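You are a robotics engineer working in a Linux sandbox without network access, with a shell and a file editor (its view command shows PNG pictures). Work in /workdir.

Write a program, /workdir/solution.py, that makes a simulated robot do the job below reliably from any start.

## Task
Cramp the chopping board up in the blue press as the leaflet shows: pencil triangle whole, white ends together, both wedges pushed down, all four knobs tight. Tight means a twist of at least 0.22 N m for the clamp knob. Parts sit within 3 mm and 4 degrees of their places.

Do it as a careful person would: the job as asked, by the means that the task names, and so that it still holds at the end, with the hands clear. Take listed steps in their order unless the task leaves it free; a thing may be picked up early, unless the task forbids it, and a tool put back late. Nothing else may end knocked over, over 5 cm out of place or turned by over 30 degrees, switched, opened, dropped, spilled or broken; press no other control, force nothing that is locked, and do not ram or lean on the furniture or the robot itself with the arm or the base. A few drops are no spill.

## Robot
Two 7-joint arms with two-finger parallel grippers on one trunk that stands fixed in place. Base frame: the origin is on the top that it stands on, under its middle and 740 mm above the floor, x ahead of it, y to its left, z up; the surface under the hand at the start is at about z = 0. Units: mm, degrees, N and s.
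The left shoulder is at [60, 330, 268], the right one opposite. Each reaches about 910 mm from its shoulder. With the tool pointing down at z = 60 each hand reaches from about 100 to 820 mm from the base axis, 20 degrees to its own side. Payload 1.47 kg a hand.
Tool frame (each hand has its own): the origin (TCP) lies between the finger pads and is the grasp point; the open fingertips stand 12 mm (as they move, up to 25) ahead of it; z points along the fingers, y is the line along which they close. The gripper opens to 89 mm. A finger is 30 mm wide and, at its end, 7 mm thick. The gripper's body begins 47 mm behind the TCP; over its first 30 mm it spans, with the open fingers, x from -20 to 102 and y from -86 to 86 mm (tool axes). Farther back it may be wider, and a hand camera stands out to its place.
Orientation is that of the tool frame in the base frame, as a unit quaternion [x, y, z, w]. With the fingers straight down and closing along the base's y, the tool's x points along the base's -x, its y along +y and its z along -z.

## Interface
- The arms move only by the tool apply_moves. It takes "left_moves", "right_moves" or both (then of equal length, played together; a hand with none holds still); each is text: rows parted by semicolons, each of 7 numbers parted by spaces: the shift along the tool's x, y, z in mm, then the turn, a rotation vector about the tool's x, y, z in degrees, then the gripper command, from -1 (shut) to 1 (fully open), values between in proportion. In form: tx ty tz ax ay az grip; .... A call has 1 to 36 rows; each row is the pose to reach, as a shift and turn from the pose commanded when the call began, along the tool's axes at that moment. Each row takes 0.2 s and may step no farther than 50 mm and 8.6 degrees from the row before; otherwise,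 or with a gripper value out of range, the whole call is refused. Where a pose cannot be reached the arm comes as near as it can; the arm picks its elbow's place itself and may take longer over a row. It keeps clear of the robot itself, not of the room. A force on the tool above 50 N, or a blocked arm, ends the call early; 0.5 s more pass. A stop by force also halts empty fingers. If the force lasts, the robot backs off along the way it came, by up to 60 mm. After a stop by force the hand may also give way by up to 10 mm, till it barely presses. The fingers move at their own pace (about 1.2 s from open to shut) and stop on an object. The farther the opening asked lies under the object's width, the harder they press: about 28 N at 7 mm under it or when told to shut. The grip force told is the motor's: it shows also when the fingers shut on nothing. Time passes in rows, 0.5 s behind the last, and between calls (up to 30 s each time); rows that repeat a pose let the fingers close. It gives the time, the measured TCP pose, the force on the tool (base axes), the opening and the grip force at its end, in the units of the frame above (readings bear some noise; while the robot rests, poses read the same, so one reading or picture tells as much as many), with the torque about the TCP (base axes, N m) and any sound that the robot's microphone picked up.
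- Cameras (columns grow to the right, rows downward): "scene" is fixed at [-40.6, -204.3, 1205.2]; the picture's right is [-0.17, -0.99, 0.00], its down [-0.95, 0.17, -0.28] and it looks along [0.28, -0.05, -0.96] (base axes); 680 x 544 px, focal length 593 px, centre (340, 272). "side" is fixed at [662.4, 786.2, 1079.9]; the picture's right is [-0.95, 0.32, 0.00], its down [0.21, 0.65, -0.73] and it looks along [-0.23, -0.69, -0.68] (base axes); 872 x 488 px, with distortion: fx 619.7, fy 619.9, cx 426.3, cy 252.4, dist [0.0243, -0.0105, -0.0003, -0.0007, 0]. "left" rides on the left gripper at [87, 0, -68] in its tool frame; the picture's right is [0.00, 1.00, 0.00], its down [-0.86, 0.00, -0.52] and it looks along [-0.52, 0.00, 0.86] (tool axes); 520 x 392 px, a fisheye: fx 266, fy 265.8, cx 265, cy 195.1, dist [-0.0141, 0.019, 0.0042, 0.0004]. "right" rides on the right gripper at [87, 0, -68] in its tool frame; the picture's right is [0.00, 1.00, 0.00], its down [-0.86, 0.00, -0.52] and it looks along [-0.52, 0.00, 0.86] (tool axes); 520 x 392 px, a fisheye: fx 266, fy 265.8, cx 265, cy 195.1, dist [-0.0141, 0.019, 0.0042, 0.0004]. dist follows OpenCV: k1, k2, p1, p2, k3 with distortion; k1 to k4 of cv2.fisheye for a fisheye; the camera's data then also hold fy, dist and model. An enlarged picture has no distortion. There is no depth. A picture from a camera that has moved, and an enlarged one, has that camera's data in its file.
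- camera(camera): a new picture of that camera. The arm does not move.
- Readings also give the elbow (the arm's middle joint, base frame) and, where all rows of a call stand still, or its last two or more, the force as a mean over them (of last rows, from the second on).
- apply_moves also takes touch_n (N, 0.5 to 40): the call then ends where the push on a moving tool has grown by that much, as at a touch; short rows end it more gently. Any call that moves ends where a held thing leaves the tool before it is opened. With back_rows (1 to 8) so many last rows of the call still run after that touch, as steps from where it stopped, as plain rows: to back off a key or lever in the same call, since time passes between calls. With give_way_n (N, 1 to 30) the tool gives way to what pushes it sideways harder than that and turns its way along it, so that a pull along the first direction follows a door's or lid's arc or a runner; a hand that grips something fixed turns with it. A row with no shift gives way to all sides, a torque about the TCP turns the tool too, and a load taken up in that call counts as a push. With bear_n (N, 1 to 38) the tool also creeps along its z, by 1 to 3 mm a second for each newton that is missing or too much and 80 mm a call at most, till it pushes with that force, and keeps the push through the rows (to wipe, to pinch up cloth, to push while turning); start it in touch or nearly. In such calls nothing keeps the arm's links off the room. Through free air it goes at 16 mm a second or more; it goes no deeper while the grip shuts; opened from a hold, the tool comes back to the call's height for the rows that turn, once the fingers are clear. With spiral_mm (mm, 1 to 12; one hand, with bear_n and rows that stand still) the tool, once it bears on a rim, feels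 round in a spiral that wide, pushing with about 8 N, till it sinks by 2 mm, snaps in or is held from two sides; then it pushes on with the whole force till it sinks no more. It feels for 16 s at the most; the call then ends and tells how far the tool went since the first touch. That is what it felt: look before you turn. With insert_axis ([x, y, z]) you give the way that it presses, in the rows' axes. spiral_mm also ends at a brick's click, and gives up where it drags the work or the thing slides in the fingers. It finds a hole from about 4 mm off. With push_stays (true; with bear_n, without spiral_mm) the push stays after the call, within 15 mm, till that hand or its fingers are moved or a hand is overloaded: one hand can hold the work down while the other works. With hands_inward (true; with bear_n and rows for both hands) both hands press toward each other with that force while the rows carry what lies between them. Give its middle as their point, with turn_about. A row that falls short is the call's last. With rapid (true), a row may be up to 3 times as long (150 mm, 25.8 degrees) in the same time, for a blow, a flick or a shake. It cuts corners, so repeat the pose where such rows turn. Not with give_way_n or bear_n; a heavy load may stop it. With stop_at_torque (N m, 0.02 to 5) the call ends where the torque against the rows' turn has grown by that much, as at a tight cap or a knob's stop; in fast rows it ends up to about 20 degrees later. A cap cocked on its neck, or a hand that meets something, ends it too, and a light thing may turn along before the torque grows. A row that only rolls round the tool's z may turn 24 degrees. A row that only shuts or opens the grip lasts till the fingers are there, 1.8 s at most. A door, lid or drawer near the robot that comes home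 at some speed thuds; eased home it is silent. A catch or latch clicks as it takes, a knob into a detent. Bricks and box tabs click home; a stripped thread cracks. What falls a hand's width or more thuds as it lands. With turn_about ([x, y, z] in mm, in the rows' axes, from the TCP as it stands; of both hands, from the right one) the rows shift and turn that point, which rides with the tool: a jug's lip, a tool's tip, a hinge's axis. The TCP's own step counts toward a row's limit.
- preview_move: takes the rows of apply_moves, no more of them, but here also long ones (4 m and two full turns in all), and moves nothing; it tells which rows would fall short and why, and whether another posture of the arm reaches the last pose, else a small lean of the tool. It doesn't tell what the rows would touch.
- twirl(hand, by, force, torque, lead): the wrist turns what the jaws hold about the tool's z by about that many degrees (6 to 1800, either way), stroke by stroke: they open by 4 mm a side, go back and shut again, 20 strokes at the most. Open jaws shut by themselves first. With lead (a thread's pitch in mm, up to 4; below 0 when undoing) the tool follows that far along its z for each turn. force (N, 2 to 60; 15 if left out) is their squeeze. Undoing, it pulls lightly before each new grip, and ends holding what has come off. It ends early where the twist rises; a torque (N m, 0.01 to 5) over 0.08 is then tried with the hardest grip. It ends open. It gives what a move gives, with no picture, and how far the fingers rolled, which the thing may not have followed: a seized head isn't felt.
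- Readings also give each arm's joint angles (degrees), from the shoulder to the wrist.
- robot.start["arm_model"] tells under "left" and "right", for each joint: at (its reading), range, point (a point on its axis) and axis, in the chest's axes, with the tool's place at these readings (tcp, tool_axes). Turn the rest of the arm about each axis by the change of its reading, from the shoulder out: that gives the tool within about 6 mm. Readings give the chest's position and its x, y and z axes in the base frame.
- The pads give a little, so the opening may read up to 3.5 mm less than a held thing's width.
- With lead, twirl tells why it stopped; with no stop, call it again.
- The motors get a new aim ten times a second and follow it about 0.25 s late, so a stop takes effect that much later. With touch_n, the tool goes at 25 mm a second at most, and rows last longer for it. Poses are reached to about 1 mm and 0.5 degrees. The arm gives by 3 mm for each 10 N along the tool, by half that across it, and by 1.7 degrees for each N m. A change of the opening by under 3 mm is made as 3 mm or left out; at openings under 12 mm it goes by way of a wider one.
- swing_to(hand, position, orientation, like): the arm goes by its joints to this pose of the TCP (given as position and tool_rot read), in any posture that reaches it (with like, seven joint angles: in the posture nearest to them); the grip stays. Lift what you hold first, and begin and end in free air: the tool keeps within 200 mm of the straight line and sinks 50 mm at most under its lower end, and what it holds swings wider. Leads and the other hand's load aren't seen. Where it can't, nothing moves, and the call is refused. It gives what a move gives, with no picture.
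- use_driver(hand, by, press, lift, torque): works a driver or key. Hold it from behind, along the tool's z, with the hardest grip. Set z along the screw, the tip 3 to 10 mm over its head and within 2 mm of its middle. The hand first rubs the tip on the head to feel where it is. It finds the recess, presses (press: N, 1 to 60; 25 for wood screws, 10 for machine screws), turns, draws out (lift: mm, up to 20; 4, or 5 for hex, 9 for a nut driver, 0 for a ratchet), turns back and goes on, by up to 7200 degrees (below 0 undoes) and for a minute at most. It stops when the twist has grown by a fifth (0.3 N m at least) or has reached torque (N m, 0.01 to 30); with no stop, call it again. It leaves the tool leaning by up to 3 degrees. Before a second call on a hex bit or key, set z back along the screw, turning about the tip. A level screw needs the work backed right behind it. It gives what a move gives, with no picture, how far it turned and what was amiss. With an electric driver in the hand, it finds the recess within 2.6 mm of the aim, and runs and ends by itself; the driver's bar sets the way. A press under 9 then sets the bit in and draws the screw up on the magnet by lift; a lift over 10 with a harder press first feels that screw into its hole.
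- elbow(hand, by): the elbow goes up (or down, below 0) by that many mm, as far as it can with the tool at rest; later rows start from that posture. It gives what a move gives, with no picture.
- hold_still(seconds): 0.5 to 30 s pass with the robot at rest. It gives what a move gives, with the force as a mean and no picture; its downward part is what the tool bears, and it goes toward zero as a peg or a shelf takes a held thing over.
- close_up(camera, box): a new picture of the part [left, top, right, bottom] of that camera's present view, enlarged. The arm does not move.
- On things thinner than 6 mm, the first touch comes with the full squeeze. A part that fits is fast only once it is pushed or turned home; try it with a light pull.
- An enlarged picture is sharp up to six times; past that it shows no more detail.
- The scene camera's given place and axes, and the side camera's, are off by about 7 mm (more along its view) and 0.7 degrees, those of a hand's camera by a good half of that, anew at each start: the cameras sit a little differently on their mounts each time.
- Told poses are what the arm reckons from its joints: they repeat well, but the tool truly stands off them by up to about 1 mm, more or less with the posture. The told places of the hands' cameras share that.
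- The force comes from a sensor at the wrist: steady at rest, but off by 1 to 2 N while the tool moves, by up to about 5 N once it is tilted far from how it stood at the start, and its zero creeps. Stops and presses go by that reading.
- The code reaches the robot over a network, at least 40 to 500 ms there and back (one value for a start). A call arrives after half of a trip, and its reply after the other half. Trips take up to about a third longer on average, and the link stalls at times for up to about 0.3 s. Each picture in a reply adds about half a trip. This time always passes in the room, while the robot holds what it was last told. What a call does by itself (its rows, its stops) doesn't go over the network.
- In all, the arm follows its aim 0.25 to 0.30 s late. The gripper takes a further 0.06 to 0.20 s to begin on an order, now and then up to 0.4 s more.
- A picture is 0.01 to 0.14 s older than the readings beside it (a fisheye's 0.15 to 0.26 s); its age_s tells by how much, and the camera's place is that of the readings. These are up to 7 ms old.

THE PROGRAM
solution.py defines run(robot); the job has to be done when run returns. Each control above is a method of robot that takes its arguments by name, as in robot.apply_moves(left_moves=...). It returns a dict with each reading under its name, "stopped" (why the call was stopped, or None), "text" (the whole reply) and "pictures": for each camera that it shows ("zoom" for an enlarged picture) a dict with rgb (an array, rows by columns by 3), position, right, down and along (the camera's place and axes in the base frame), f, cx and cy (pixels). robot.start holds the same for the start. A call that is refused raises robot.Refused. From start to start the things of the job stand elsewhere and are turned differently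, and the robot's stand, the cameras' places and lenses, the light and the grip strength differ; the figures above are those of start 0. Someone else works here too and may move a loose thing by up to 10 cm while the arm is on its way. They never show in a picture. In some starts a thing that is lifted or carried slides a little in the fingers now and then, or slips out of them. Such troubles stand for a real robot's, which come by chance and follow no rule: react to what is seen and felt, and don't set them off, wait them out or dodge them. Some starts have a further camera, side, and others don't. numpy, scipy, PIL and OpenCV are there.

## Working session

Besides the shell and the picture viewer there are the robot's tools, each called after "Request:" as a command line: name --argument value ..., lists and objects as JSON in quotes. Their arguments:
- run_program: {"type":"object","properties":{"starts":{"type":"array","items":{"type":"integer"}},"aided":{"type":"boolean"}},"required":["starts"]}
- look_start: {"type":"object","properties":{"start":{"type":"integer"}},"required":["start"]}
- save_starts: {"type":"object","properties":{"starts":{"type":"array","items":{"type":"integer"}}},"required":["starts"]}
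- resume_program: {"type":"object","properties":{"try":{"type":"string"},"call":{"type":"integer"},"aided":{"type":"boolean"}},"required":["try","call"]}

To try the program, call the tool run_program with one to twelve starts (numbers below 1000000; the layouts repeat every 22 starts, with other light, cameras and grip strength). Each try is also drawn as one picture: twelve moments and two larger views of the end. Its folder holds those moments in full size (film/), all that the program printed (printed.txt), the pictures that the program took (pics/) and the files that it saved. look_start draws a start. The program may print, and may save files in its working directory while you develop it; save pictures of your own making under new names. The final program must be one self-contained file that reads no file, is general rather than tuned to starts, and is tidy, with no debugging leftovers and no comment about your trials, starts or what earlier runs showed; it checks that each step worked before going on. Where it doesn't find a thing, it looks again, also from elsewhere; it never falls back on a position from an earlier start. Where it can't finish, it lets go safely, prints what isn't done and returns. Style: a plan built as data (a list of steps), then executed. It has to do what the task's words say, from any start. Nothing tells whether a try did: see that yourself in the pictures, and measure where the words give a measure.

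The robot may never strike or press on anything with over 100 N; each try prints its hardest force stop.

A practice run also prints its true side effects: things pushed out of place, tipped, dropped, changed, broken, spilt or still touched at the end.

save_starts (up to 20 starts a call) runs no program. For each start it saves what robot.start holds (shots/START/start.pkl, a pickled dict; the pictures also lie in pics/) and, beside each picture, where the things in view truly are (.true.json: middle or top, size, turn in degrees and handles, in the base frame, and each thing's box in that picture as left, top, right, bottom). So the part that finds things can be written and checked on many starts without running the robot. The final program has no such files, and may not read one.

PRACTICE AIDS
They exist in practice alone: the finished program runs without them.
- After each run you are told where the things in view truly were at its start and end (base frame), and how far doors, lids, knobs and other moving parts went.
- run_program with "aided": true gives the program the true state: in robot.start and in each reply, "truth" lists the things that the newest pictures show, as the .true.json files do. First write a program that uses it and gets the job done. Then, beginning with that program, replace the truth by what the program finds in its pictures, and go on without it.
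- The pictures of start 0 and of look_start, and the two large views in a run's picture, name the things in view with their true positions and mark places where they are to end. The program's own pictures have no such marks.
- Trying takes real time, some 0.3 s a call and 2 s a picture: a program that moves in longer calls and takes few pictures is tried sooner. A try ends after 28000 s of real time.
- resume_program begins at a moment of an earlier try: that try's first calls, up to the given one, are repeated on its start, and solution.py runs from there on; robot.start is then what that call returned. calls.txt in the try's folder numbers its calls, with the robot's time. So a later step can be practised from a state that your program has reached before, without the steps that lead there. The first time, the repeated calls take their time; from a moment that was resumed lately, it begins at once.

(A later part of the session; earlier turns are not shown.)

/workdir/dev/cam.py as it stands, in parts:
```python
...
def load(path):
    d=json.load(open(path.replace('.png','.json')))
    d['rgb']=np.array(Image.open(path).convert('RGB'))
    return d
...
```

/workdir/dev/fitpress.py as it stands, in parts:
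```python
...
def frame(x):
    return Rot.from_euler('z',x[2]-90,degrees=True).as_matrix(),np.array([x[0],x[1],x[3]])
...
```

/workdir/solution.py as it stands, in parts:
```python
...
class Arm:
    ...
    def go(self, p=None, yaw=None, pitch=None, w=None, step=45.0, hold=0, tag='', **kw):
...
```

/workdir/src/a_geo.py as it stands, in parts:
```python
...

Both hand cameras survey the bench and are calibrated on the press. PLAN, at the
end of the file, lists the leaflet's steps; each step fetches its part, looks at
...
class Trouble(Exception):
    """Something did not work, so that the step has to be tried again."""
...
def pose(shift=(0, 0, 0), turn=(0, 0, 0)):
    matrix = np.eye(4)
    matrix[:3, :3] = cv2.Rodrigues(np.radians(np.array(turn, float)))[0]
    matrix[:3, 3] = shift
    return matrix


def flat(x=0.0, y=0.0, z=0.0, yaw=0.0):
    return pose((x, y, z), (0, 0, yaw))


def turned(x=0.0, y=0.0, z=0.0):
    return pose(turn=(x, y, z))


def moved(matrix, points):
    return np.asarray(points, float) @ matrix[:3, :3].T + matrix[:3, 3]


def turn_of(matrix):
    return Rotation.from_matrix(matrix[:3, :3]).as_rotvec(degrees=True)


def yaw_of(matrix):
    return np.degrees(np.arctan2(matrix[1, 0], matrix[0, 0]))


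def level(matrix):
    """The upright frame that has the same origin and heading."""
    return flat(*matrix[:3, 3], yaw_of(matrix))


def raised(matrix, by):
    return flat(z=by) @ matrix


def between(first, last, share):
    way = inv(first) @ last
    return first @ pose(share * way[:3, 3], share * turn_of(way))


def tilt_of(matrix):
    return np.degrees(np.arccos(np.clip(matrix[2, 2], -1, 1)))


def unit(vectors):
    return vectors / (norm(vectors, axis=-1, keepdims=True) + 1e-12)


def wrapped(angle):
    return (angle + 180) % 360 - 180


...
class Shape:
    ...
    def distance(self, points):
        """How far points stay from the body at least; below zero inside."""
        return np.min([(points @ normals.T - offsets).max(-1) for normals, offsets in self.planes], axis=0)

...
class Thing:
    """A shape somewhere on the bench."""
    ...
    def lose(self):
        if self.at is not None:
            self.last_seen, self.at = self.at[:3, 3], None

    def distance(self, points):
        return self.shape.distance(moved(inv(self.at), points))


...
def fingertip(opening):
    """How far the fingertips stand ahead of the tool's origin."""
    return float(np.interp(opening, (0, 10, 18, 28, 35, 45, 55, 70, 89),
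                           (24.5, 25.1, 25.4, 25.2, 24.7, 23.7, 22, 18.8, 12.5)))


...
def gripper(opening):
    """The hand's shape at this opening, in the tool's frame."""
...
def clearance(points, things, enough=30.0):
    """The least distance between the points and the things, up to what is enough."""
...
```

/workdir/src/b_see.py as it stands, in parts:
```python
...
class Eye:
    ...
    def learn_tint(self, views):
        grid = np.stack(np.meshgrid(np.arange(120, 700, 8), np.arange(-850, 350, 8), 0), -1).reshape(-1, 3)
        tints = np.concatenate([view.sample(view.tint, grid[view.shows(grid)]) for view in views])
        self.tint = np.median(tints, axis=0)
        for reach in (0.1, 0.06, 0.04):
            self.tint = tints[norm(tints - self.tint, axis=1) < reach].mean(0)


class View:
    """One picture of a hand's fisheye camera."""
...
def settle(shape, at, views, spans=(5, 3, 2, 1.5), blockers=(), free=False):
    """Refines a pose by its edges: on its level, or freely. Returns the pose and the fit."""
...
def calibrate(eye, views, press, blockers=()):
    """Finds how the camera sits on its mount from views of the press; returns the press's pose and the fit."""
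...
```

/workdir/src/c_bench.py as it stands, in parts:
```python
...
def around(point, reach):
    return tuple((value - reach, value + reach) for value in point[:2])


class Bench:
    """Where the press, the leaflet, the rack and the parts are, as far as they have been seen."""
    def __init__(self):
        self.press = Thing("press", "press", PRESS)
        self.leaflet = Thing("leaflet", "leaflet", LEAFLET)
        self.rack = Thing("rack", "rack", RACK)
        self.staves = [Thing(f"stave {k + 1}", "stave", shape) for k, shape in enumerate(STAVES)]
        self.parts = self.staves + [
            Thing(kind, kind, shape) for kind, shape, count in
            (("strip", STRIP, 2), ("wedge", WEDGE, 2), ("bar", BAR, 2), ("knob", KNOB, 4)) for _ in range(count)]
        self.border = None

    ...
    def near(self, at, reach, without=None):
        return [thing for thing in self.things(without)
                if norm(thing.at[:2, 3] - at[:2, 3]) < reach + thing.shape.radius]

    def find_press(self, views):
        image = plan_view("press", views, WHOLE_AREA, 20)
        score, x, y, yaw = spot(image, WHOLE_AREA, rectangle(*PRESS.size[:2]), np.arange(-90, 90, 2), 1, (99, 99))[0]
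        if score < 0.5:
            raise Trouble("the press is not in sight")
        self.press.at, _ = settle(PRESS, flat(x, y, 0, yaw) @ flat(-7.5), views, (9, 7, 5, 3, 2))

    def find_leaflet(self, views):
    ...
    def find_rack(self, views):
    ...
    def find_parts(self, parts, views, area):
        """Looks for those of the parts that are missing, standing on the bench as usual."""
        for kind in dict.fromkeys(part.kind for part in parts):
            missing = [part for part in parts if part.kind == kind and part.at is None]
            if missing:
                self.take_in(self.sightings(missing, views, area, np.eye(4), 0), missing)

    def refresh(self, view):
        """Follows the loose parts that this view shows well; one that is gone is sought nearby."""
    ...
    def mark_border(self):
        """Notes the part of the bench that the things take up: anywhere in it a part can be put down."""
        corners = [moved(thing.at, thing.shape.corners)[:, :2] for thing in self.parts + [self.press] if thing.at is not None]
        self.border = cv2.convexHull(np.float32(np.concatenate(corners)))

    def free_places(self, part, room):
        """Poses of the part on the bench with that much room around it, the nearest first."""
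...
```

View /workdir/v/m.png

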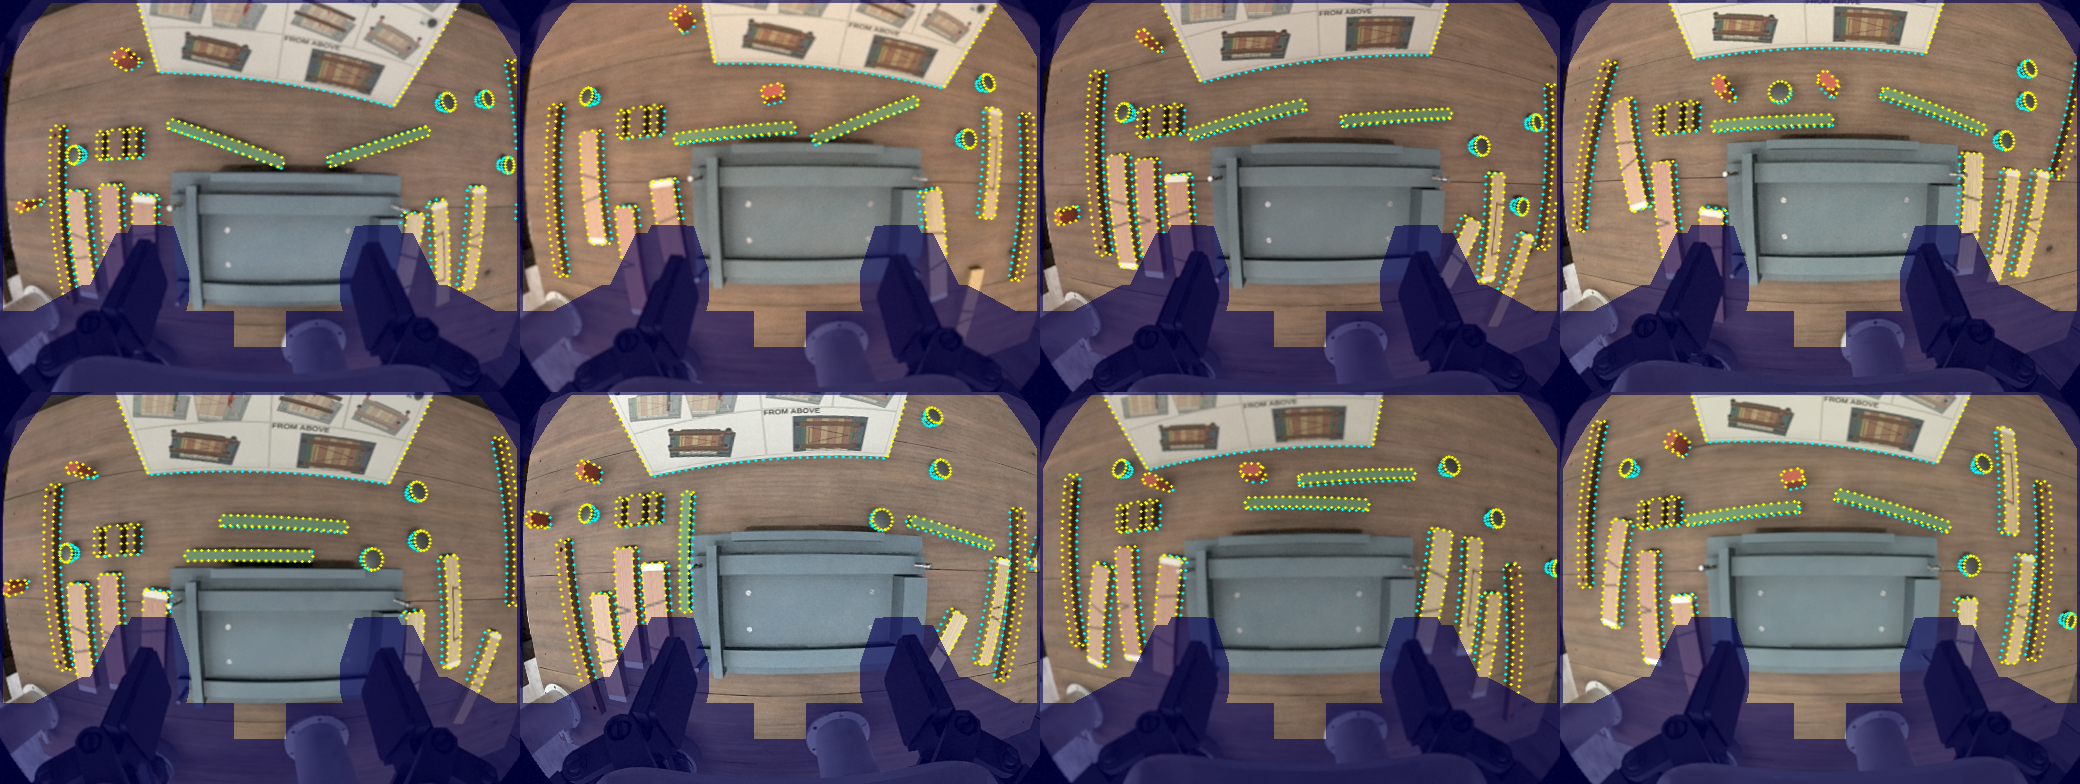

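```bash
cd /workdir; cat > src/d_arm.py <<'EOF'
# ---------------------------------------------------------------- an arm

DOWN = turned(x=180)
WIDE_OPEN = 89.0
SHOULDER_HEIGHT, WRIST_BACK, WRIST_OUT = 268.0, 247.0, 76.0
FOLDED, STRETCHED, MOST_TWIST = 132.0, 642.0, 160.0
CARRY_HEIGHT = 130.0
PARKED = {"left": flat(150, 620, 320, 73) @ DOWN, "right": flat(280, -630, 300, -54) @ DOWN}
CAMERA = np.array([87.0, 0.0, -68.0])


class Arm:
    """One arm with its gripper and camera, and what it holds."""

    def __init__(self, robot, side, bench):
        self.robot, self.side, self.bench = robot, side, bench
        self.base, self.eye = ARM_BASES[side], Eye()
        self.press = self.held = self.hold = self.held_width = None
        self.read(robot.start)
        self.opening = self.width

    def read(self, reply):
        def reading(name):
            return np.array(reply[f"{self.side}_{name}"], float)
        self.tool = pose(reading("position"), Rotation.from_quat(reading("tool_rot")).as_rotvec(degrees=True))
        self.force, self.moment, self.joints = reading("force"), reading("moment"), reading("joint angles")
        self.width, self.stopped = float(reading("gripper_width")), reply["stopped"] or ""
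        if self.held and self.width < self.held_width - 5:
            part, self.held = self.held, None
            part.last_seen = (self.tool @ self.hold)[:3, 3]
            raise Trouble(f"the {part.name} slipped out of the fingers")

    # -- reach and room

    def polar(self, tool):
        """A tool pose as radius, bearing, height, twist and two angles of lean."""
        offset = tool[:2, 3] - self.base
        bearing = np.degrees(np.arctan2(offset[1], offset[0]))
        local = flat(yaw=-bearing) @ tool @ DOWN
        lean = unit(np.cross((0, 0, 1), local[:3, 2])) * tilt_of(local)
        return np.array([norm(offset), bearing, tool[2, 3], yaw_of(turned(*-lean) @ local), lean[0], lean[1]])

    def from_polar(self, radius, bearing, height, twist, *lean):
        return flat(*self.base, 0, bearing) @ pose((radius, 0, height), (*lean, 0)) @ flat(yaw=twist) @ DOWN

    def reaches(self, tool):
        wrist = tool[:3, 3] - WRIST_BACK * tool[:3, 2]
        out = norm(wrist[:2] - self.base) - WRIST_OUT
        stretch = np.hypot(out, wrist[2] - SHOULDER_HEIGHT)
        return out > 20 and FOLDED <= stretch <= STRETCHED and abs(self.polar(tool)[3]) <= MOST_TWIST + 0.5

    def room(self, tool, enough, hold=None, part=None):
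        """How much room the hand has at that pose, with what it holds."""
        part, hold = part or self.held, self.hold if hold is None else hold
        points = gripper(part.shape.size[1] if part else self.opening).points
        points = moved(tool, np.vstack([points, moved(hold, part.shape.points)]) if part else points)
        return min(clearance(points, self.bench.things(part), enough), points[:, 2].min())

    # -- moving

    def play(self, rows, **options):
        """Sends rows of shift and turn; tells whether one of the options ended them early."""
        grip = np.clip(2 * self.opening / WIDE_OPEN - 1, -1, 1)
        text = "; ".join(" ".join(f"{value:.3f}" for value in (*row, grip)) for row in rows)
        self.read(self.robot.apply_moves(**{f"{self.side}_moves": text}, **options))
        if self.stopped and not options:
            raise Trouble(f"the {self.side} arm was stopped: {self.stopped}")
        return bool(self.stopped)

    def follow(self, poses, rest=2, **options):
        for start in range(0, len(poses), 20):
            ways = [inv(self.tool) @ goal for goal in poses[start:start + 20]]
            if self.play([(*way[:3, 3], *turn_of(way)) for way in ways + ways[-1:] * rest], **options):
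                return True
        if not options and norm(self.tool[:3, 3] - poses[-1][:3, 3]) > 12:
            raise Trouble(f"the {self.side} arm fell short of its aim")
        return False

    @staticmethod
    def line(first, last, step):
        way = inv(first) @ last
        count = int(max(norm(way[:3, 3]) / step, norm(turn_of(way)) / 7)) + 1
        return [between(first, last, (k + 1) / count) for k in range(count)]

    def move(self, goal, step=30):
        self.follow(self.line(self.tool, goal, step))

    def feel(self, goal, force, step=3):
        """Goes toward the goal slowly; tells whether it touched something on the way."""
        return self.follow(self.line(self.tool, goal, step), touch_n=force)

    def lift(self, by):
        self.move(raised(self.tool, by), 15)

    def arc(self, start, end, height, bulge):
        """A way round the arm's base, no lower than that height, as a list of poses."""
        start, end = start.copy(), end.copy()
        start[2], end[2] = max(start[2], height), max(end[2], height)
        change = end - start
        length = norm([abs(change[0]) + 3 * abs(bulge), np.radians(change[1]) * max(start[0], end[0]), change[2]])
        count = int(max(length / 38, np.hypot(change[1] + change[3], norm(change[4:]) + 0.5 * abs(change[1])) / 7)) + 1
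        poses = []
        for share in np.linspace(0, 1, count + 1):
            radius, *rest = start + share * change
            farthest = WRIST_OUT + np.sqrt(STRETCHED ** 2 - (rest[1] + WRIST_BACK - SHOULDER_HEIGHT) ** 2)
            poses.append(self.from_polar(min(radius + bulge * np.sin(np.pi * share), max(farthest, min(start[0], end[0]))), *rest))
        return poses

    def travel(self, goal):
        """Goes up, round and down to the goal, on the lowest way that has room."""
        start, end = self.polar(self.tool), self.polar(goal)
        wound = self.joints[6] * (1 if self.side == "left" else -1)
        start[3] = wound + wrapped(start[3] - wound)
        best, way = 1.0, None
        for height, bulge in itertools.product((CARRY_HEIGHT, 170, 230, 340), (0, 70, -70, 150)):
            poses = self.arc(start, end, height, bulge)
            if bulge >= 0 or min(self.polar(tool)[0] for tool in poses) > 220:
                room = min(self.room(tool, 16) for tool in poses)
                if room > best + 0.5:
                    best, way = room, poses
                if room >= 16:
                    break
        if way is None:
            raise Trouble(f"the {self.side} arm has no clear way")
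        stops = [self.tool] + way + [goal]
        self.follow([tool for first, last in zip(stops, stops[1:]) if not np.allclose(first, last, atol=0.02)
                     for tool in self.line(first, last, 45)] or [goal])
        if abs(self.joints[4]) > 35 and tilt_of(goal @ DOWN) < 8:
            self.read(self.robot.elbow(hand=self.side, by=250))

    def approach(self, goal, room=14):
        """Travels to where the hand is as close above the goal as that room allows."""
        for height in range(room, 150, 8):
            if self.room(raised(goal, height), room) >= room:
                break
        self.travel(raised(goal, height))

    def park(self):
        if norm(self.tool[:3, 3] - PARKED[self.side][:3, 3]) > 20:
            self.travel(PARKED[self.side])

    def grip(self, opening):
        self.opening = opening
        self.play([np.zeros(6)])

    def let_go(self, margin):
        part, self.held = self.held, None
        part.at = self.tool @ self.hold
        self.grip(min(self.width + margin, WIDE_OPEN))

    def roll(self, angle, step, **options):
        count = int(abs(angle) / step - 1e-6) + 1
        return self.play([(0, 0, 0, 0, 0, angle * (k + 1) / count) for k in range(count)], **options)

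    def bear(self, force, seconds=0.6, **options):
        return self.play([np.zeros(6)] * round(5 * seconds), bear_n=force, **options)

    # -- looking

    def look(self):
        picture = self.robot.camera(camera=self.side)["pictures"][self.side]
        return View(picture, self.eye, self.tool, self.width)

    @staticmethod
    def viewpoint(x, y, height, yaw, pitch):
        """The tool pose that puts the camera at that place."""
        return flat(x, y, height, yaw) @ DOWN @ turned(y=pitch) @ pose(-CAMERA)

    def look_at(self, point, yaw, height=230):
        """Takes a picture from above that point, or from as near to that as the arm can."""
        self.opening = WIDE_OPEN
        inward = unit(self.base - point[:2])
        for back, up, turn in itertools.product((0, 50, -50, 110, 180), (0, 70, 150), (0, 180, 90, -90)):
            tool = self.viewpoint(*(point[:2] + back * inward), height + up, yaw + turn, 20)
            if self.reaches(tool) and self.room(tool, 20) >= 20:
                self.travel(tool)
                return self.look()
        raise Trouble(f"the {self.side} hand can't look there")

    def check_hold(self):
        """Sees how the held part lies in the fingers now."""
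        view, pads = self.look(), pose((0, 0, fingertip(self.width) - 6))

        def refit(hold):
            def placing(values, _):
                return self.tool @ pads @ pose(values[:3], (0, values[3], values[4])) @ inv(pads) @ hold
            fit = align(self.held.shape, [view], placing, (3, 0.3, 1.5, 1.5, 0.3), (6, 4, 3, 2, 1.5, 1.5))
            return fit.support, inv(self.tool) @ placing(fit.values, view)
        support, hold = refit(self.hold)
        if support < 0.75:
            slides = [pose((dx, 0, dz)) @ pads @ turned(y=pitch) @ inv(pads) @ self.hold
                      for dx, dz, pitch in itertools.product((-7, 0, 7), (0, 6), (-8, 0, 8))]
            support, hold = max([(support + 0.05, hold)] + [refit(slid) for slid in slides], key=lambda found: found[0])
        if support < 0.5:
            raise Trouble(f"the {self.held.name} is not seen in the fingers")
        self.hold = hold

    def carrying(self, at):
        """The tool pose that puts the held part at that pose."""
        return at @ inv(self.hold)

    def held_at(self):
        return self.tool @ self.hold


EOF
cat > src/e_job.py <<'EOF'
# ---------------------------------------------------------------- grasping

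Grasp = namedtuple("Grasp", "score tool opening width at")
Style = namedtuple("Style", "offset leeway depth turns")
STYLES = {"stave": Style(20, 40, 13, (0,)), "strip": Style(10, 60, 12, (0, 180)), "bar": Style(0, 20, 14, (0, 180)),
          "wedge": Style(0, 0, 18, (0, 180)), "knob": Style(0, 3, 13, tuple(range(0, 360, 15)))}


def finger_room(tool, opening, things):
    hand = gripper(opening)
    corners = [moved(inv(tool) @ thing.at, thing.shape.corners) for thing in things]
    room = clearance(moved(tool, hand.points), things, 8)
    return min([room] + [hand.fingers.distance(points).min() for points in corners])


def best_grasp(arm, part, depth, any_way=False):
    """The grasp from above with the most room; with any_way also one that only serves to move the part."""
    style, size = STYLES[part.kind], part.shape.size
    things = arm.bench.near(part.at, part.shape.radius + 150, part)
    extra = {"stave": (180,), "wedge": (90, 270)}.get(part.kind, ()) if any_way else ()
    offsets = np.unique(np.linspace(-1, 1, 9 if style.leeway > 5 else 3) * style.leeway)
    options = []
    for turn, offset, shallower in itertools.product(style.turns + extra, offsets, {0, max(depth - 5.5, 0)}):
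        width = size[0] if turn in extra and turn % 180 else size[1]
        for play, shift in ((10, 0), (6, 0), (6, 3), (6, -3), (3.5, 0), (4, 2), (4, -2), (2, 0)):
            tool = (level(part.at) @ flat(yaw=turn) @ DOWN
                    @ pose((style.offset + offset, shift, depth - shallower - size[2] / 2 - fingertip(width))))
            cost = 0.8 * abs(offset) / max(style.leeway, 1) + 0.4 * shallower + 0.002 * abs(arm.polar(tool)[3])
            options.append((min(play - abs(shift), 6) - cost, cost, turn, tool, width + 2 * play, width))
    best = None
    for bound, cost, turn, tool, opening, width in sorted(options, key=lambda option: -option[0]):
        if best and bound <= best.score:
            break
        if arm.reaches(tool) and arm.reaches(raised(tool, CARRY_HEIGHT - tool[2, 3])):
            room = finger_room(tool, opening, things)
            score = min(bound, room - 0.5 - cost)
            if room > 0.8 and (best is None or score > best.score):
                best = Grasp(score, tool, opening, width, part.at @ flat(yaw=0 if turn in extra else turn))
    return best


def pick_up(arm, part, grasp):
    arm.opening = grasp.opening
    arm.approach(grasp.tool)
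    arm.grip(grasp.opening)
    if arm.feel(grasp.tool, 5, 5) and arm.tool[2, 3] > grasp.tool[2, 3] + 2.5:
        raise Trouble(f"a finger met something beside the {part.name}")
    arm.grip(0)
    if not -3.5 < arm.width - grasp.width < 1.3:
        arm.grip(grasp.opening)
        part.lose()
        raise Trouble(f"the fingers did not close on the {part.name} as they should")
    hold = inv(arm.tool) @ grasp.at
    hold[:3, :3], hold[1, 3] = (inv(grasp.tool) @ grasp.at)[:3, :3], 0
    arm.held, arm.hold, arm.held_width = part, hold, arm.width
    part.lose()
    arm.lift(12)


def set_down(arm, at):
    arm.approach(arm.carrying(at))
    arm.feel(arm.carrying(raised(at, -4)), 3, 2)
    part = arm.held
    arm.let_go(10)
    part.at = at
    arm.lift(40)


# ---------------------------------------------------------------- the job

SURVEY = {"left": [(520, -30), (340, -30), (340, 220), (520, 220)],
          "right": [(340, -780), (520, -780), (520, -530), (340, -560), (440, -280)]}
SURVEY_HEIGHT = 430.0
THREAD_PITCH = 1.25
TIGHT = 0.30


class Job:
    """The two arms at the bench, and the skills that the plan's steps use."""

    def __init__(self, robot):
        self.bench = Bench()
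        self.arms = {side: Arm(robot, side, self.bench) for side in ARM_BASES}
        self.part = None

    def use(self, side):
        """That arm, with the other one out of its way."""
        for arm in self.arms.values():
            if arm.side != side:
                arm.park()
        return self.arms[side]

    # -- finding things

    def overview(self, arm, yaw=0):
        arm.opening, views = WIDE_OPEN, []
        for x, y in SURVEY[arm.side]:
            arm.travel(arm.viewpoint(x, y, SURVEY_HEIGHT, yaw, 25))
            views.append(arm.look())
        return views

    def survey(self):
        bench = self.bench
        views = {}
        for side, arm in self.arms.items():
            views[side] = self.overview(self.use(side))
            arm.eye.learn_tint(views[side])
        all_views = views["left"] + views["right"]
        bench.find_press(all_views)
        bench.find_leaflet(all_views)
        for side, over in (("left", (0, 50, 180)), ("right", (30, 0, 190))):
            arm = self.use(side)
            radius, bearing, height = arm.polar(bench.press.at @ flat(*over))[:3]
            for twist in (-120, 0, 120):
                arm.travel(arm.from_polar(radius, bearing, height, twist, 0, 0))
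                views[side].append(arm.look())
            arm.press, fit = calibrate(arm.eye, views[side], bench.press.at)
            if fit.support < 0.7:
                raise Trouble(f"the {side} camera does not see the press well")
        bench.press.at = self.arms["right"].press
        bench.find_leaflet(all_views)
        bench.find_rack(all_views)
        bench.find_parts(bench.parts, all_views, WHOLE_AREA)
        bench.mark_border()

    def nearest_arm(self, point):
        return self.use("right" if norm(point[:2] - ARM_BASES["right"]) < 700 else "left")

    def search(self, part):
        """Looks for a part that is not where it was: close by first, then over the whole bench."""
        bench = self.bench
        if part.last_seen is not None:
            arm, area, views = self.nearest_arm(part.last_seen), around(part.last_seen, 150 + part.shape.radius), []
            for yaw in (0, 90):
                views.append(arm.look_at(part.last_seen, yaw, 330))
                bench.find_parts([part], views, area)
                if part.at is not None:
                    return
        for side in self.arms:
            bench.find_parts(bench.parts, self.overview(self.use(side), 20), WHOLE_AREA)
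            if part.at is not None:
                return
        raise Trouble(f"the {part.name} is not to be found")

    def locate(self, arm, part, yaw):
        """Takes a close look at the part and its neighbours; tells whether it is still there."""
        before = part.at
        self.bench.refresh(arm.look_at(part.at[:3, 3], yaw, max(230, 0.95 * part.shape.size[0])))
        return part.at is not None and norm(part.at[:3, 3] - before[:3, 3]) < 15

    # -- fetching parts

    def choose(self, name, side):
        """The step's part: the loose one of that name that this hand takes most easily."""
        def trouble(part):
            if part.at is None:
                return 1e6
            grasp = best_grasp(arm, part, STYLES[part.kind].depth)
            return norm(part.at[:2, 3] - arm.base) + (3000 if grasp is None else 200 * max(3 - grasp.score, 0))
        arm = self.arms[side]
        if self.part is None:
            self.part = min((part for part in self.bench.parts if part.name == name and part.place is None), key=trouble)
        return self.part

    def fetch(self, name, side, depth=None):
        """Returns the arm with the part in its fingers; one that it can't take is first moved to a better place."""
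        part, arm = self.choose(name, side), self.arms[side]
        depth = depth or STYLES[part.kind].depth
        for _ in range(6):
            if part.at is None:
                self.search(part)
            mover, grasp = arm, best_grasp(arm, part, depth)
            direct = grasp is not None
            if not direct:
                grasps = [(other, best_grasp(other, part, STYLES[part.kind].depth, True)) for other in self.arms.values()]
                mover, grasp = max(grasps, key=lambda pair: pair[1].score if pair[1] else -99)
            if grasp is None:
                mover = self.nearest_arm(part.at[:3, 3])
            self.use(mover.side)
            if not self.locate(mover, part, yaw_of(grasp.tool if grasp else part.at)):
                continue
            grasp = best_grasp(arm, part, depth) if mover is arm else None
            if grasp:
                pick_up(arm, part, grasp)
                return arm
            grasp = best_grasp(mover, part, STYLES[part.kind].depth, True)
            if grasp:
                pick_up(mover, part, grasp)
                self.put_aside(mover, arm)
        raise Trouble(f"the {part.name} can't be taken hold of")

    def put_aside(self, arm, taker):
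        """Puts the held part on a free place where the taker can get at it."""
        part = arm.held
        for room in (35, 18):
            for at in self.bench.free_places(part, room):
                tool = arm.carrying(at)
                if arm.reaches(tool) and arm.reaches(raised(tool, 140)) and arm.room(raised(tool, 12), 10) >= 10:
                    grasp = best_grasp(taker, Thing(part.name, part.kind, part.shape, at), STYLES[part.kind].depth)
                    if grasp and grasp.score > 4.5 and taker.reaches(raised(grasp.tool, 170)):
                        return set_down(arm, at)
        raise Trouble(f"there is no free place for the {part.name}")

    def recover(self):
        """After trouble, gets both hands empty and clear of the work."""
        for arm in self.arms.values():
            if arm.tool[2, 3] < CARRY_HEIGHT + 25:
                arm.lift(CARRY_HEIGHT + 30 - arm.tool[2, 3])
            if arm.held:
                self.put_aside(arm, arm)

    # -- checking

    def inspect(self, arm, part, place, free=False):
        """Looks at a part in the press; returns its pose in the press's frame."""
        view = arm.look_at((arm.press @ place)[:3, 3], yaw_of(arm.press) + (0 if part.kind != "bar" else 90),
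                           30 + max(230, 0.95 * part.shape.size[0]))
        blockers = self.bench.near(part.at, part.shape.radius, part)
        at, fit = settle(part.shape, arm.press @ place, [view], (5, 3, 2, 1.5), blockers, free)
        if fit.support < 0.55:
            part.lose()
            raise Trouble(f"the {part.name} is not seen at its place")
        part.at = at
        return inv(arm.press) @ at

    def done(self, part, place):
        part.place, part.at, self.part = place, self.bench.press.at @ place, None

    # -- strips and staves

    def lower_onto_rails(self, arm, place, gap, floor):
        """Lays the held part down that far from its place; the fingertips stay above the floor height."""
        part = arm.held
        back = 4 if part.kind == "stave" else 0
        arm.travel(arm.carrying(arm.press @ flat(-back, -gap, 70) @ place))
        arm.check_hold()
        tips = (arm.carrying(place) @ pose((0, 0, fingertip(arm.width))))[2, 3]
        drop = max(floor - tips, 0)

        def over(x, y, z):
            return arm.carrying(arm.press @ flat(x, y, max(z, drop) if drop else z) @ place)
        side = max(gap, 4)
        arm.move(over(-back, -side, 27))
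        if arm.feel(over(-back, -side, 4), 3) and arm.held_at()[2, 3] > place[2, 3] + max(drop, 4) + 2:
            raise Trouble(f"the {part.name} met something above the rails")
        x = 0
        if back:
            if not arm.feel(over(7, -gap, 4), 3, 1):
                raise Trouble(f"the {part.name} did not reach the back fence")
            x = (inv(arm.press) @ arm.held_at())[0, 3] - 1.0
        arm.feel(over(x, -gap, -3), 3, 1.5)
        arm.let_go(3.5)
        arm.lift(45)

    def shove(self, arm, part, place, x=0):
        """Pushes the part toward the side fence with one fingertip; returns how far it stays from its place."""
        face = place[1, 3] - part.shape.size[1] / 2
        start = (inv(arm.press) @ part.at)[1, 3] - part.shape.size[1] / 2
        arm.opening = 80
        finger = turned(x=12) @ DOWN @ pose((0, -arm.opening / 2, -fingertip(arm.opening)))

        def tip_at(y, z):
            return arm.press @ flat(x, y, z) @ finger
        depth = place[2, 3] + part.shape.size[2] / 2 - (4 if start < -112 else 7)
        arm.follow(arm.line(arm.tool, tip_at(start - 2.5, 72), 30))
        arm.grip(arm.opening)
        if arm.feel(tip_at(start - 2.5, depth), 4) and (arm.tool @ inv(finger))[2, 3] > depth + 2:
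            raise Trouble(f"the finger did not get behind the {part.name}")
        arm.feel(tip_at(face + 5, depth), 5, 2)
        reached = (inv(arm.press) @ arm.tool @ inv(finger))[1, 3]
        part.at = arm.press @ flat(y=reached - face) @ place
        arm.follow([tip_at(reached - 2, depth + 2), tip_at(reached - 2, depth + 20), tip_at(reached - 2, depth + 45)])
        return face - reached

    def lay(self, name, y, depth, gap, floor=0):
        arm = self.fetch(name, "right", depth)
        part = arm.held
        place = flat(0, y, RAIL_TOP + part.shape.size[2] / 2)
        self.lower_onto_rails(arm, place, gap, floor)
        if gap > 3:
            self.shove(arm, part, place)
        for _ in range(3):
            seen = self.inspect(arm, part, place)
            off = inv(place) @ seen
            if abs(off[0, 3]) > 2.5:
                break
            if abs(off[1, 3]) < 2.2 and abs(yaw_of(off)) < 1.5:
                return self.done(part, place)
            self.shove(arm, part, place)
        raise Trouble(f"the {part.name} does not lie at its place")

    # -- wedges

    def push_down(self, arm, wedge, place):
        """Presses on the wedge with shut fingers; returns how far it stands above its place."""
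        top = arm.press @ place @ flat(z=30)
        tool = flat(*top[:3, 3], yaw_of(top)) @ DOWN @ pose((0, 0, -fingertip(0)))
        arm.opening = 0
        arm.travel(raised(tool, 45))
        arm.grip(0)
        if not arm.feel(raised(tool, -6), 3):
            wedge.lose()
            raise Trouble("the wedge is not felt at its place")
        arm.bear(32, 3)
        arm.lift(20)
        arm.feel(raised(tool, -8), 2, 1.5)
        height = arm.tool[2, 3] - tool[2, 3]
        arm.lift(30)
        return height

    def wedge(self, x):
        arm = self.fetch("wedge", "right")
        part, lean = arm.held, np.degrees(np.arctan(5 / 60))
        place = flat(x, -134, 21, -90) @ turned(y=lean) @ flat(z=30)

        def over(height, y=0):
            return arm.carrying(arm.press @ flat(y=y) @ place @ flat(z=height))
        arm.travel(over(55))
        arm.check_hold()
        for y in (0, -1.5, 1.5, -3, 3):
            arm.move(over(35, y))
            arm.feel(over(-2, y), 5, 2)
            if arm.held_at()[2, 3] < place[2, 3] + 22:
                break
        else:
            raise Trouble("the wedge does not enter the gap")
        arm.bear(12, 1.6)
        arm.let_go(10)
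        arm.lift(40)
        if self.push_down(arm, part, place) > 3:
            raise Trouble("the wedge does not go down")
        self.done(part, place)

    def seat_wedges(self):
        arm = self.use("right")
        for wedge in [part for part in self.bench.parts if part.kind == "wedge"]:
            if self.push_down(arm, wedge, wedge.place) > 3:
                raise Trouble("a wedge does not go down")

    # -- bars

    def bar(self, x, side):
        arm = self.fetch("bar", side)
        part, place = arm.held, flat(x, 0, (BOARD_TOP + BAR_TOP) / 2, -90)

        def over(height, dx=0, dy=0):
            return arm.carrying(arm.press @ flat(dx, dy, height) @ place)
        arm.travel(over(65))
        for dx, dy in ((0, 0), (0, 2), (0, -2), (1.5, 0), (-1.5, 0), (0, 4), (0, -4)):
            arm.move(over(42, dx, dy))
            arm.feel(over(-4, dx, dy), 5, 2.5)
            if arm.held_at()[2, 3] < place[2, 3] + 3:
                break
        else:
            raise Trouble("the bar does not go over the studs")
        arm.let_go(10)
        arm.lift(50)
        off = inv(place) @ self.inspect(arm, part, place)
        if norm(off[:2, 3]) > 4:
            raise Trouble("the bar does not lie at its place")
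        self.done(part, place)

    # -- knobs

    def on_stud(self, arm, x, y, bottom):
        """Tool poses that hold a knob on that stud, as a function of the twist, and how far the twist may go."""
        tool = arm.press @ flat(x, y, bottom + 30 - STYLES["knob"].depth + fingertip(35))
        radius, bearing, height = arm.polar(tool)[:3]

        def twisted(twist):
            return arm.from_polar(radius, bearing, height, twist, 0, 0)
        hand = gripper(45).points
        limit = next(limit for limit in range(150, 0, -10) if all(
            clearance(moved(twisted(twist), hand), COLUMNS + [self.bench.leaflet], 12) >= 12
            for twist in range(-limit, limit + 1, 10)))
        return twisted, limit

    def start_knob(self, x, y):
        arm = self.fetch("knob", "right")
        part = arm.held
        twisted, limit = self.on_stud(arm, x, y, STUD_TOP)

        def over(height, twist, shift=(0, 0)):
            knob = arm.press @ flat(x + shift[0], y + shift[1], STUD_TOP + 15 + height)
            return arm.carrying(flat(*knob[:3, 3], yaw_of(twisted(twist))))
        arm.travel(over(25, limit))
        arm.check_hold()
        for shift in ((0, 0), (1.5, 0), (-1.5, 0), (0, 1.5), (0, -1.5)):
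            arm.travel(over(8, limit, shift))
            if not arm.feel(over(-9, limit, shift), 3, 1.5):
                raise Trouble("the knob does not meet the stud")
            arm.bear(4)
            height = arm.held_at()[2, 3] - STUD_TOP - 15
            arm.follow([over(height, twist, shift) for twist in np.linspace(limit, -limit, 40)[1:]], 0, bear_n=4)
            height = arm.tool[2, 3]
            if arm.feel(raised(arm.tool, 6), 7, 1):
                break
        else:
            raise Trouble("the knob does not take to the thread")
        arm.let_go(10)
        self.done(part, flat(x, y, BAR_TOP + 15))
        part.height = STUD_TOP - 2.5 - THREAD_PITCH * limit / 180
        self.run_down(arm, part, 1.3)
        arm.lift(40)

    def run_down(self, arm, knob, short):
        """Turns the knob on in strokes until it is that far above the bar, or until it meets something."""
        x, y = knob.place[:2, 3]
        for _ in range(12):
            twisted, limit = self.on_stud(arm, x, y, knob.height)
            angle = min(2 * limit, 360 * (knob.height - BAR_TOP - short) / THREAD_PITCH)
            if angle < 20:
                return False
            self.regrip(arm, twisted, limit)
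            met = arm.roll(angle, 24 if short > 0 else 9, stop_at_torque=0.08)
            knob.height -= THREAD_PITCH * (limit - arm.polar(arm.tool)[3]) / 360
            if met:
                return True
            arm.grip(45)
        return False

    @staticmethod
    def regrip(arm, twisted, limit):
        arm.opening = 45
        if norm(arm.tool[:3, 3] - twisted(0)[:3, 3]) > 6:
            arm.travel(raised(twisted(limit), 25))
            arm.grip(45)
        else:
            arm.roll(arm.polar(arm.tool)[3] - limit, 24)
            arm.move(raised(twisted(limit), 3))
        if arm.feel(twisted(limit), 5) and arm.tool[2, 3] > twisted(0)[2, 3] + 3:
            raise Trouble("a finger met the knob's top")
        arm.grip(0)
        if abs(arm.width - 34.5) > 2.5:
            raise Trouble("the knob is not felt on its stud")

    def tighten(self, x, y):
        arm = self.use("right")
        knob = next(part for part in self.bench.parts
                    if part.kind == "knob" and np.allclose(part.place[:2, 3], (x, y)))
        if not self.run_down(arm, knob, -3):
            raise Trouble("the knob does not meet the bar")
        for _ in range(60):
            if abs(arm.moment[2]) > TIGHT:
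                break
            if arm.polar(arm.tool)[3] < -self.on_stud(arm, x, y, knob.height)[1]:
                arm.grip(45)
                self.regrip(arm, *self.on_stud(arm, x, y, knob.height))
            arm.roll(4, 2)
        arm.grip(45)
        arm.lift(40)

    def withdraw(self):
        for arm in self.arms.values():
            arm.opening = WIDE_OPEN
            arm.park()


# ---------------------------------------------------------------- the plan

Step = namedtuple("Step", "what skill details")
STUDS = [(x, y) for x in (STUD_X, -STUD_X) for y in (STUD_Y, -STUD_Y)]
PLAN = [
    Step("survey the bench", Job.survey, {}),
    Step("lay a strip at the side fence", Job.lay, dict(name="strip", y=134, depth=12, gap=16.5)),
    *[Step(f"lay stave {k + 1}", Job.lay, dict(name=f"stave {k + 1}", y=STAVE_PLACES[k], depth=13, gap=16.5))
      for k in range(5)],
    Step("lay stave 6", Job.lay, dict(name="stave 6", y=STAVE_PLACES[5], depth=9, gap=10.5, floor=45.5)),
    Step("lay the second strip", Job.lay, dict(name="strip", y=-122, depth=7, gap=1, floor=51.5)),
    Step("drive the back wedge", Job.wedge, dict(x=34)),
    Step("drive the front wedge", Job.wedge, dict(x=-34)),
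    Step("push both wedges down", Job.seat_wedges, {}),
    Step("put on the back bar", Job.bar, dict(x=STUD_X, side="right")),
    Step("put on the front bar", Job.bar, dict(x=-STUD_X, side="left")),
    *[Step("screw on a knob", Job.start_knob, dict(x=x, y=y)) for x, y in STUDS],
    *[Step("tighten a knob", Job.tighten, dict(x=x, y=y)) for x, y in STUDS + STUDS],
    Step("take the hands away", Job.withdraw, {}),
]
ATTEMPTS = 3


def attempt(action):
    """Runs the action; tells whether it went through."""
    try:
        action()
        return True
    except Trouble as trouble:
        print(trouble)
        return False


def run(robot):
    job = Job(robot)
    for number, step in enumerate(PLAN):
        for _ in range(ATTEMPTS):
            if attempt(lambda: step.skill(job, **step.details)):
                break
            attempt(job.recover)
        else:
            attempt(job.withdraw)
            print("Not done:", "; ".join(step.what for step in PLAN[number:]))
            return
    print("The board is cramped up.")
EOF
cat > dev/hooks.py <<'EOF'


# ================= dev hooks
import time as _time, functools as _ft, traceback as _tb, pickle as _pk
np.set_printoptions(precision=1, suppress=True, linewidth=200)
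_S = dict(calls=0, pics=0, t=0, depth=0, job=None)
def _p(at):
    return 'None' if at is None else f"({at[0,3]:.1f},{at[1,3]:.1f},{at[2,3]:.1f} y{yaw_of(at):.1f} t{min(tilt_of(at),180-tilt_of(at)):.1f})"
def _s(v):
    if isinstance(v, np.ndarray) and v.shape == (4, 4): return _p(v)
    if isinstance(v, Thing): return v.name + _p(v.at)
    if isinstance(v, Arm): return v.side
    if isinstance(v, Grasp): return f"G[{v.score:.1f} {_p(v.tool)} o{v.opening:.0f}]"
    if isinstance(v, Fit): return f"Fit[s{v.support:.2f} seen{v.seen:.2f} {np.round(v.values,1)}]"
    if isinstance(v, (float, np.floating)): return f"{v:.2f}"
    if isinstance(v, (Job, Bench, View, Eye, Shape)) or callable(v): return ''
    if isinstance(v, (list, tuple)): return '[' + ','.join(_s(x) for x in v[:5]).strip(',') + ']'
    return str(v)
def _trace(owner, name, after=None, enter=False):
    f = getattr(owner, name, None) if owner else globals().get(name)
    if f is None: return
    static = owner and isinstance(owner.__dict__.get(name), staticmethod)
    @_ft.wraps(f)
    def g(*a, **k):
        head = name + '(' + ' '.join(x for x in [_s(v) for v in a] + [f'{n}={_s(v)}' for n, v in k.items()] if x) + ')'
        if enter: print(f"#{_S['calls']} t{_S['t']:.0f} >> {head}")
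        r = f(*a, **k)
        if not enter or r is not None: print(f"#{_S['calls']}   {head} -> {_s(r)} {after(*a) if after else ''}")
        return r
    if owner: setattr(owner, name, staticmethod(g) if static else g)
    else: globals()[name] = g
def _st(a, *_):
    s = f"| {_p(a.tool)} f{a.force} m{np.round(a.moment*100).astype(int)} w{a.width}"
    if a.held is not None and a.press is not None: s += ' part' + _p(inv(a.press) @ a.tool @ a.hold)
    return s + (' STOP:' + a.stopped[:90] if a.stopped and 'as was asked' not in a.stopped else '')
for _n in ('feel', 'bear', 'roll', 'grip'): _trace(Arm, _n, _st)
_trace(Arm, 'travel', lambda a, g: f"err{a.tool[:3,3]-g[:3,3]} q{a.joints.round()}")
_trace(Arm, 'look', lambda a: f"pic{_S['pics']}")
_trace(Arm, 'check_hold', lambda a: 'hold' + _p(a.hold) + str(turn_of(DOWN @ a.hold).round(1)))
for _n in ('fetch', 'search', 'put_aside', 'recover', 'lower_onto_rails', 'shove', 'push_down', 'run_down'): _trace(Job, _n, enter=True)
for _n in ('locate', 'inspect'): _trace(Job, _n, lambda j, a, p, *_: _s(p))
for _n in ('pick_up', 'set_down'): _trace(None, _n, enter=True)
_trace(None, 'calibrate')
_trace(Thing, 'lose')
_align = align
def align(*a, **k):
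    r = _align(*a, **k)
    import sys
    who = sys._getframe(1).f_code.co_name, sys._getframe(2).f_code.co_name
    if who[0] == 'refit' and who[1] == 'check_hold' or who[1] == 'inspect': print('      ', who[1], _s(r))
    return r
class _Robot:
    def __init__(s, r): s.r = r; s.start = r.start; s.Refused = r.Refused
    def __getattr__(s, n):
        def f(*a, **k):
            _S['calls'] += 1
            r = getattr(s.r, n)(*a, **k)
            _S['t'] = r.get('time', _S['t']) or _S['t']; _S['pics'] += len(r.get('pictures') or {})
            if n in ('elbow', 'swing_to'): print('   ', n, k, r.get(k['hand'] + '_joint angles'))
            return r
        return f
def _wrapstep(st):
    def skill(job, **k):
        _S['job'] = job
        print(f"#{_S['calls']} t{_S['t']:.0f} ===== {st.what} {k} real{_time.time()-_S['t0']:.0f}")
        st.skill(job, **k)
        if st.skill.__name__ == 'survey':
            for t in job.bench.things(): print('   ', _s(t), end='')
            print('\n    missing', [p.name for p in job.bench.parts if p.at is None])
    return Step(st.what, skill, st.details)
PLAN = [_wrapstep(st) for st in PLAN]
_attempt = attempt
def attempt(action):
    def act():
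        try: action()
        except Trouble: print('!!TROUBLE', end=' '); raise
    return _attempt(act)
_run = run
def run(robot):
    _S['t0'] = _time.time()
    try: _run(_Robot(robot))
    except Exception: print('!!CRASH', _tb.format_exc())
    print(f"END calls {_S['calls']} pics {_S['pics']} t{_S['t']} real{_time.time()-_S['t0']:.0f}")
    print('\n' * 3000)
EOF
cat > build.sh <<'EOF'
#!/bin/bash
cd /workdir
cat src/*.py > solution.py
[ "$1" = final ] || cat dev/hooks.py >> solution.py
for f in "${@:2}"; do cat $f >> solution.py; done
python3 -c "import solution" && wc -l solution.py
EOF
chmod +x build.sh; ./build.sh dev
cat > dev/t6.py <<'EOF'
# grasp feasibility on true layouts
import sys,json,time;sys.path.insert(0,'/workdir')
exec(''.join(open(f).read() for f in sorted(__import__('glob').glob('/workdir/src/*.py'))))
import pickle
TR=json.load(open('/workdir/truth.json'))
NM={'stave':'marked stave','strip':'green packing strip','bar':'clamping bar','wedge':'red wedge','knob':'clamp knob'}
class R: start=pickle.load(open('/workdir/shots/0/start.pkl','rb'))
PR={0:(265,-270,540,-249,-8),3:(315,-270,575,-317,-4),4:(315,-270,588,-254,9),7:(315,-270,605,-205,0),11:(265,-270,548,-234,-2),12:(315,-270,565,-198,3),15:(315,-220,593,-140,3),16:(315,-220,600,-217,-6)}
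for s,pr in PR.items():
    J=Job(R);B=J.bench;B.press.at=flat(*pr[:2]);B.leaflet.at=flat(pr[2],pr[3],0,pr[4]);B.rack.at=flat(pr[0]+175,pr[1]+295)
    T=list(TR[str(s)])
    for p in B.parts:
        q=next(q for q in T if q['name']==NM[p.kind] and (p.kind!='stave' or q['size'][0]==p.shape.size[1]));T.remove(q)
        p.at=flat(*q['centre'],q['yaw']+(90 if p.kind in('stave','strip') else 0))
    out=[];t=time.time()
    for p in B.parts[6:7]+B.parts[:6]+B.parts[7:]:
        g=best_grasp(J.arms['right'],p,STYLES[p.kind].depth)
        if g: out.append(f'{p.name[:3]}{g.score:.1f}')
        else: out.append(p.name+':'+'/'.join('-' if g is None else f'{g.score:.1f}' for g in [best_grasp(a,p,STYLES[p.kind].depth,True) for a in J.arms.values()]))
        p.at=None
    print(s,*out,round(time.time()-t,1))
EOF
python3 dev/t6.py
```

```text
1505 solution.py
0 str5.9 sta5.8 sta5.2 sta-0.9 sta5.0 sta5.8 sta5.9 str5.9 wed5.6 wed5.9 bar5.9 bar5.9 kno6.0 kno6.0 kno6.0 kno6.0 0.8
3 str-1.6 sta5.7 sta2.7 sta1.9 sta5.9 sta5.8 sta5.9 str5.9 wedge:-/- wed6.0 bar5.9 bar5.9 kno6.0 kno6.0 kno6.0 kno6.0 1.2
4 str5.8 sta5.5 sta5.7 sta5.8 sta4.7 sta5.8 sta5.9 str5.9 wed6.0 wed5.8 bar5.9 bar5.9 kno6.0 kno6.0 kno6.0 kno6.0 0.6
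7 str3.5 sta5.7 sta5.4 sta0.8 sta5.9 sta5.7 sta5.9 str5.8 wed5.9 wed5.8 bar:6.0/- bar6.0 kno6.0 kno6.0 kno6.0 kno6.0 0.8
11 str-1.7 sta5.9 sta2.3 sta1.4 sta5.9 sta5.8 sta5.9 str5.8 wed5.9 wed6.0 bar5.9 bar5.9 kno6.0 kno6.0 kno6.0 kno6.0 1.2
12 str5.3 sta6.0 sta3.3 sta5.8 sta2.0 sta5.7 sta5.9 str5.9 wedge:6.0/- wed5.9 bar5.9 bar5.9 kno6.0 kno6.0 kno6.0 kno6.0 0.7
15 str5.6 sta5.7 sta5.0 sta5.2 sta5.8 sta5.9 sta5.9 str5.8 wed5.8 wed5.7 bar5.9 bar5.8 kno6.0 kno6.0 kno6.0 kno5.9 0.7
16 str5.7 sta5.7 sta5.2 sta5.9 sta5.9 sta5.7 sta5.9 str5.8 wed5.9 wed6.0 bar:6.0/- bar5.9 kno6.0 kno6.0 kno6.0 knob:6.0/- 0.9
```

```bash
cd /workdir; python3 - <<'EOF'
p='/workdir/src/e_job.py';s=open(p).read()
old=s[s.index("def finger_room"):s.index("def pick_up")]
new='''def finger_room(tool, opening, things):
    hand = gripper(opening)
    points = moved(tool, hand.points)
    corners = [moved(inv(tool) @ thing.at, thing.shape.corners) for thing in things]
    return min([clearance(points, things, 8), 3 * points[:, 2].min()] + [hand.fingers.distance(c).min() for c in corners])


def best_grasp(arm, part, depth, any_way=False):
    """The grasp from above with the most room; with any_way also one that only serves to move the part."""
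    style, size = STYLES[part.kind], part.shape.size
    things = arm.bench.near(part.at, part.shape.radius + 150, part)
    extra = {"stave": (180,), "wedge": (90, 270)}.get(part.kind, ()) if any_way else ()
    offsets = np.unique(np.linspace(-1, 1, 9 if style.leeway > 5 else 3) * style.leeway)
    options = []
    for turn, offset, pitch, shallower in itertools.product(style.turns + extra, offsets, (0, -25, 25) if any_way else (0,),
                                                            {0, max(depth - 5.5, 0)}):
        width = size[0] if turn in extra and turn % 180 else size[1]
        tips = depth - shallower - 0.13 * abs(pitch) - size[2] / 2
        centred_tool = (level(part.at) @ flat(yaw=turn) @ DOWN @ pose((style.offset + offset, 0, tips), (0, pitch, 0))
                        @ pose((0, 0, -fingertip(width))))
        if arm.reaches(centred_tool) and arm.reaches(raised(centred_tool, CARRY_HEIGHT - centred_tool[2, 3])):
            cost = (0.8 * abs(offset) / max(style.leeway, 1) + 0.4 * shallower + 0.1 * abs(pitch)
                    + 0.002 * abs(arm.polar(centred_tool)[3]))
            for play, shift in ((10, 0), (6, 0), (6, 3), (6, -3), (3.5, 0), (4, 2), (4, -2), (2, 0)):
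                options.append((min(play - abs(shift), 6) - cost, cost, turn, centred_tool @ flat(y=shift), play, width))
    best = None
    for bound, cost, turn, tool, play, width in sorted(options, key=lambda option: -option[0]):
        if best and bound <= best.score:
            break
        room = finger_room(tool, width + 2 * play, things)
        score = min(bound, room - 0.5 - cost)
        if room > 0.8 and (best is None or score > best.score):
            best = Grasp(score, tool, width + 2 * play, width, part.at @ flat(yaw=0 if turn in extra else turn))
    return best


'''
s=s.replace(old,new)
open(p,'w').write(s)
EOF
python3 dev/t6.py; ./build.sh dev
```

```text
0 str5.9 sta5.8 sta5.2 sta-0.9 sta5.0 sta5.8 sta5.9 str5.9 wed5.6 wed5.9 bar5.9 bar5.9 kno6.0 kno6.0 kno6.0 kno6.0 0.4
3 str-1.6 sta5.7 sta2.7 sta1.9 sta5.9 sta5.8 sta5.9 str5.9 wedge:-/3.3 wed6.0 bar5.9 bar5.9 kno6.0 kno6.0 kno6.0 kno6.0 0.7
4 str5.8 sta5.5 sta5.7 sta5.8 sta4.7 sta5.8 sta5.9 str5.9 wed6.0 wed5.8 bar5.9 bar5.9 kno6.0 kno6.0 kno6.0 kno6.0 0.3
7 str3.5 sta5.7 sta5.4 sta0.8 sta5.9 sta5.7 sta5.9 str5.8 wed5.9 wed5.8 bar:6.0/3.4 bar6.0 kno6.0 kno6.0 kno6.0 kno6.0 0.4
11 str-1.7 sta5.9 sta2.3 sta1.4 sta5.9 sta5.8 sta5.9 str5.8 wed5.9 wed6.0 bar5.9 bar5.9 kno6.0 kno6.0 kno6.0 kno6.0 0.7
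12 str5.3 sta6.0 sta3.3 sta5.8 sta2.0 sta5.7 sta5.9 str5.9 wedge:6.0/3.4 wed5.9 bar5.9 bar5.9 kno6.0 kno6.0 kno6.0 kno6.0 0.3
15 str5.6 sta5.7 sta5.0 sta5.2 sta5.8 sta5.9 sta5.9 str5.8 wed5.8 wed5.7 bar5.9 bar5.8 kno6.0 kno6.0 kno6.0 kno5.9 0.3
16 str5.7 sta5.7 sta5.2 sta5.9 sta5.9 sta5.7 sta5.9 str5.8 wed5.9 wed6.0 bar:6.0/- bar5.9 kno6.0 kno6.0 kno6.0 knob:6.0/3.5 0.4
1508 solution.py
```

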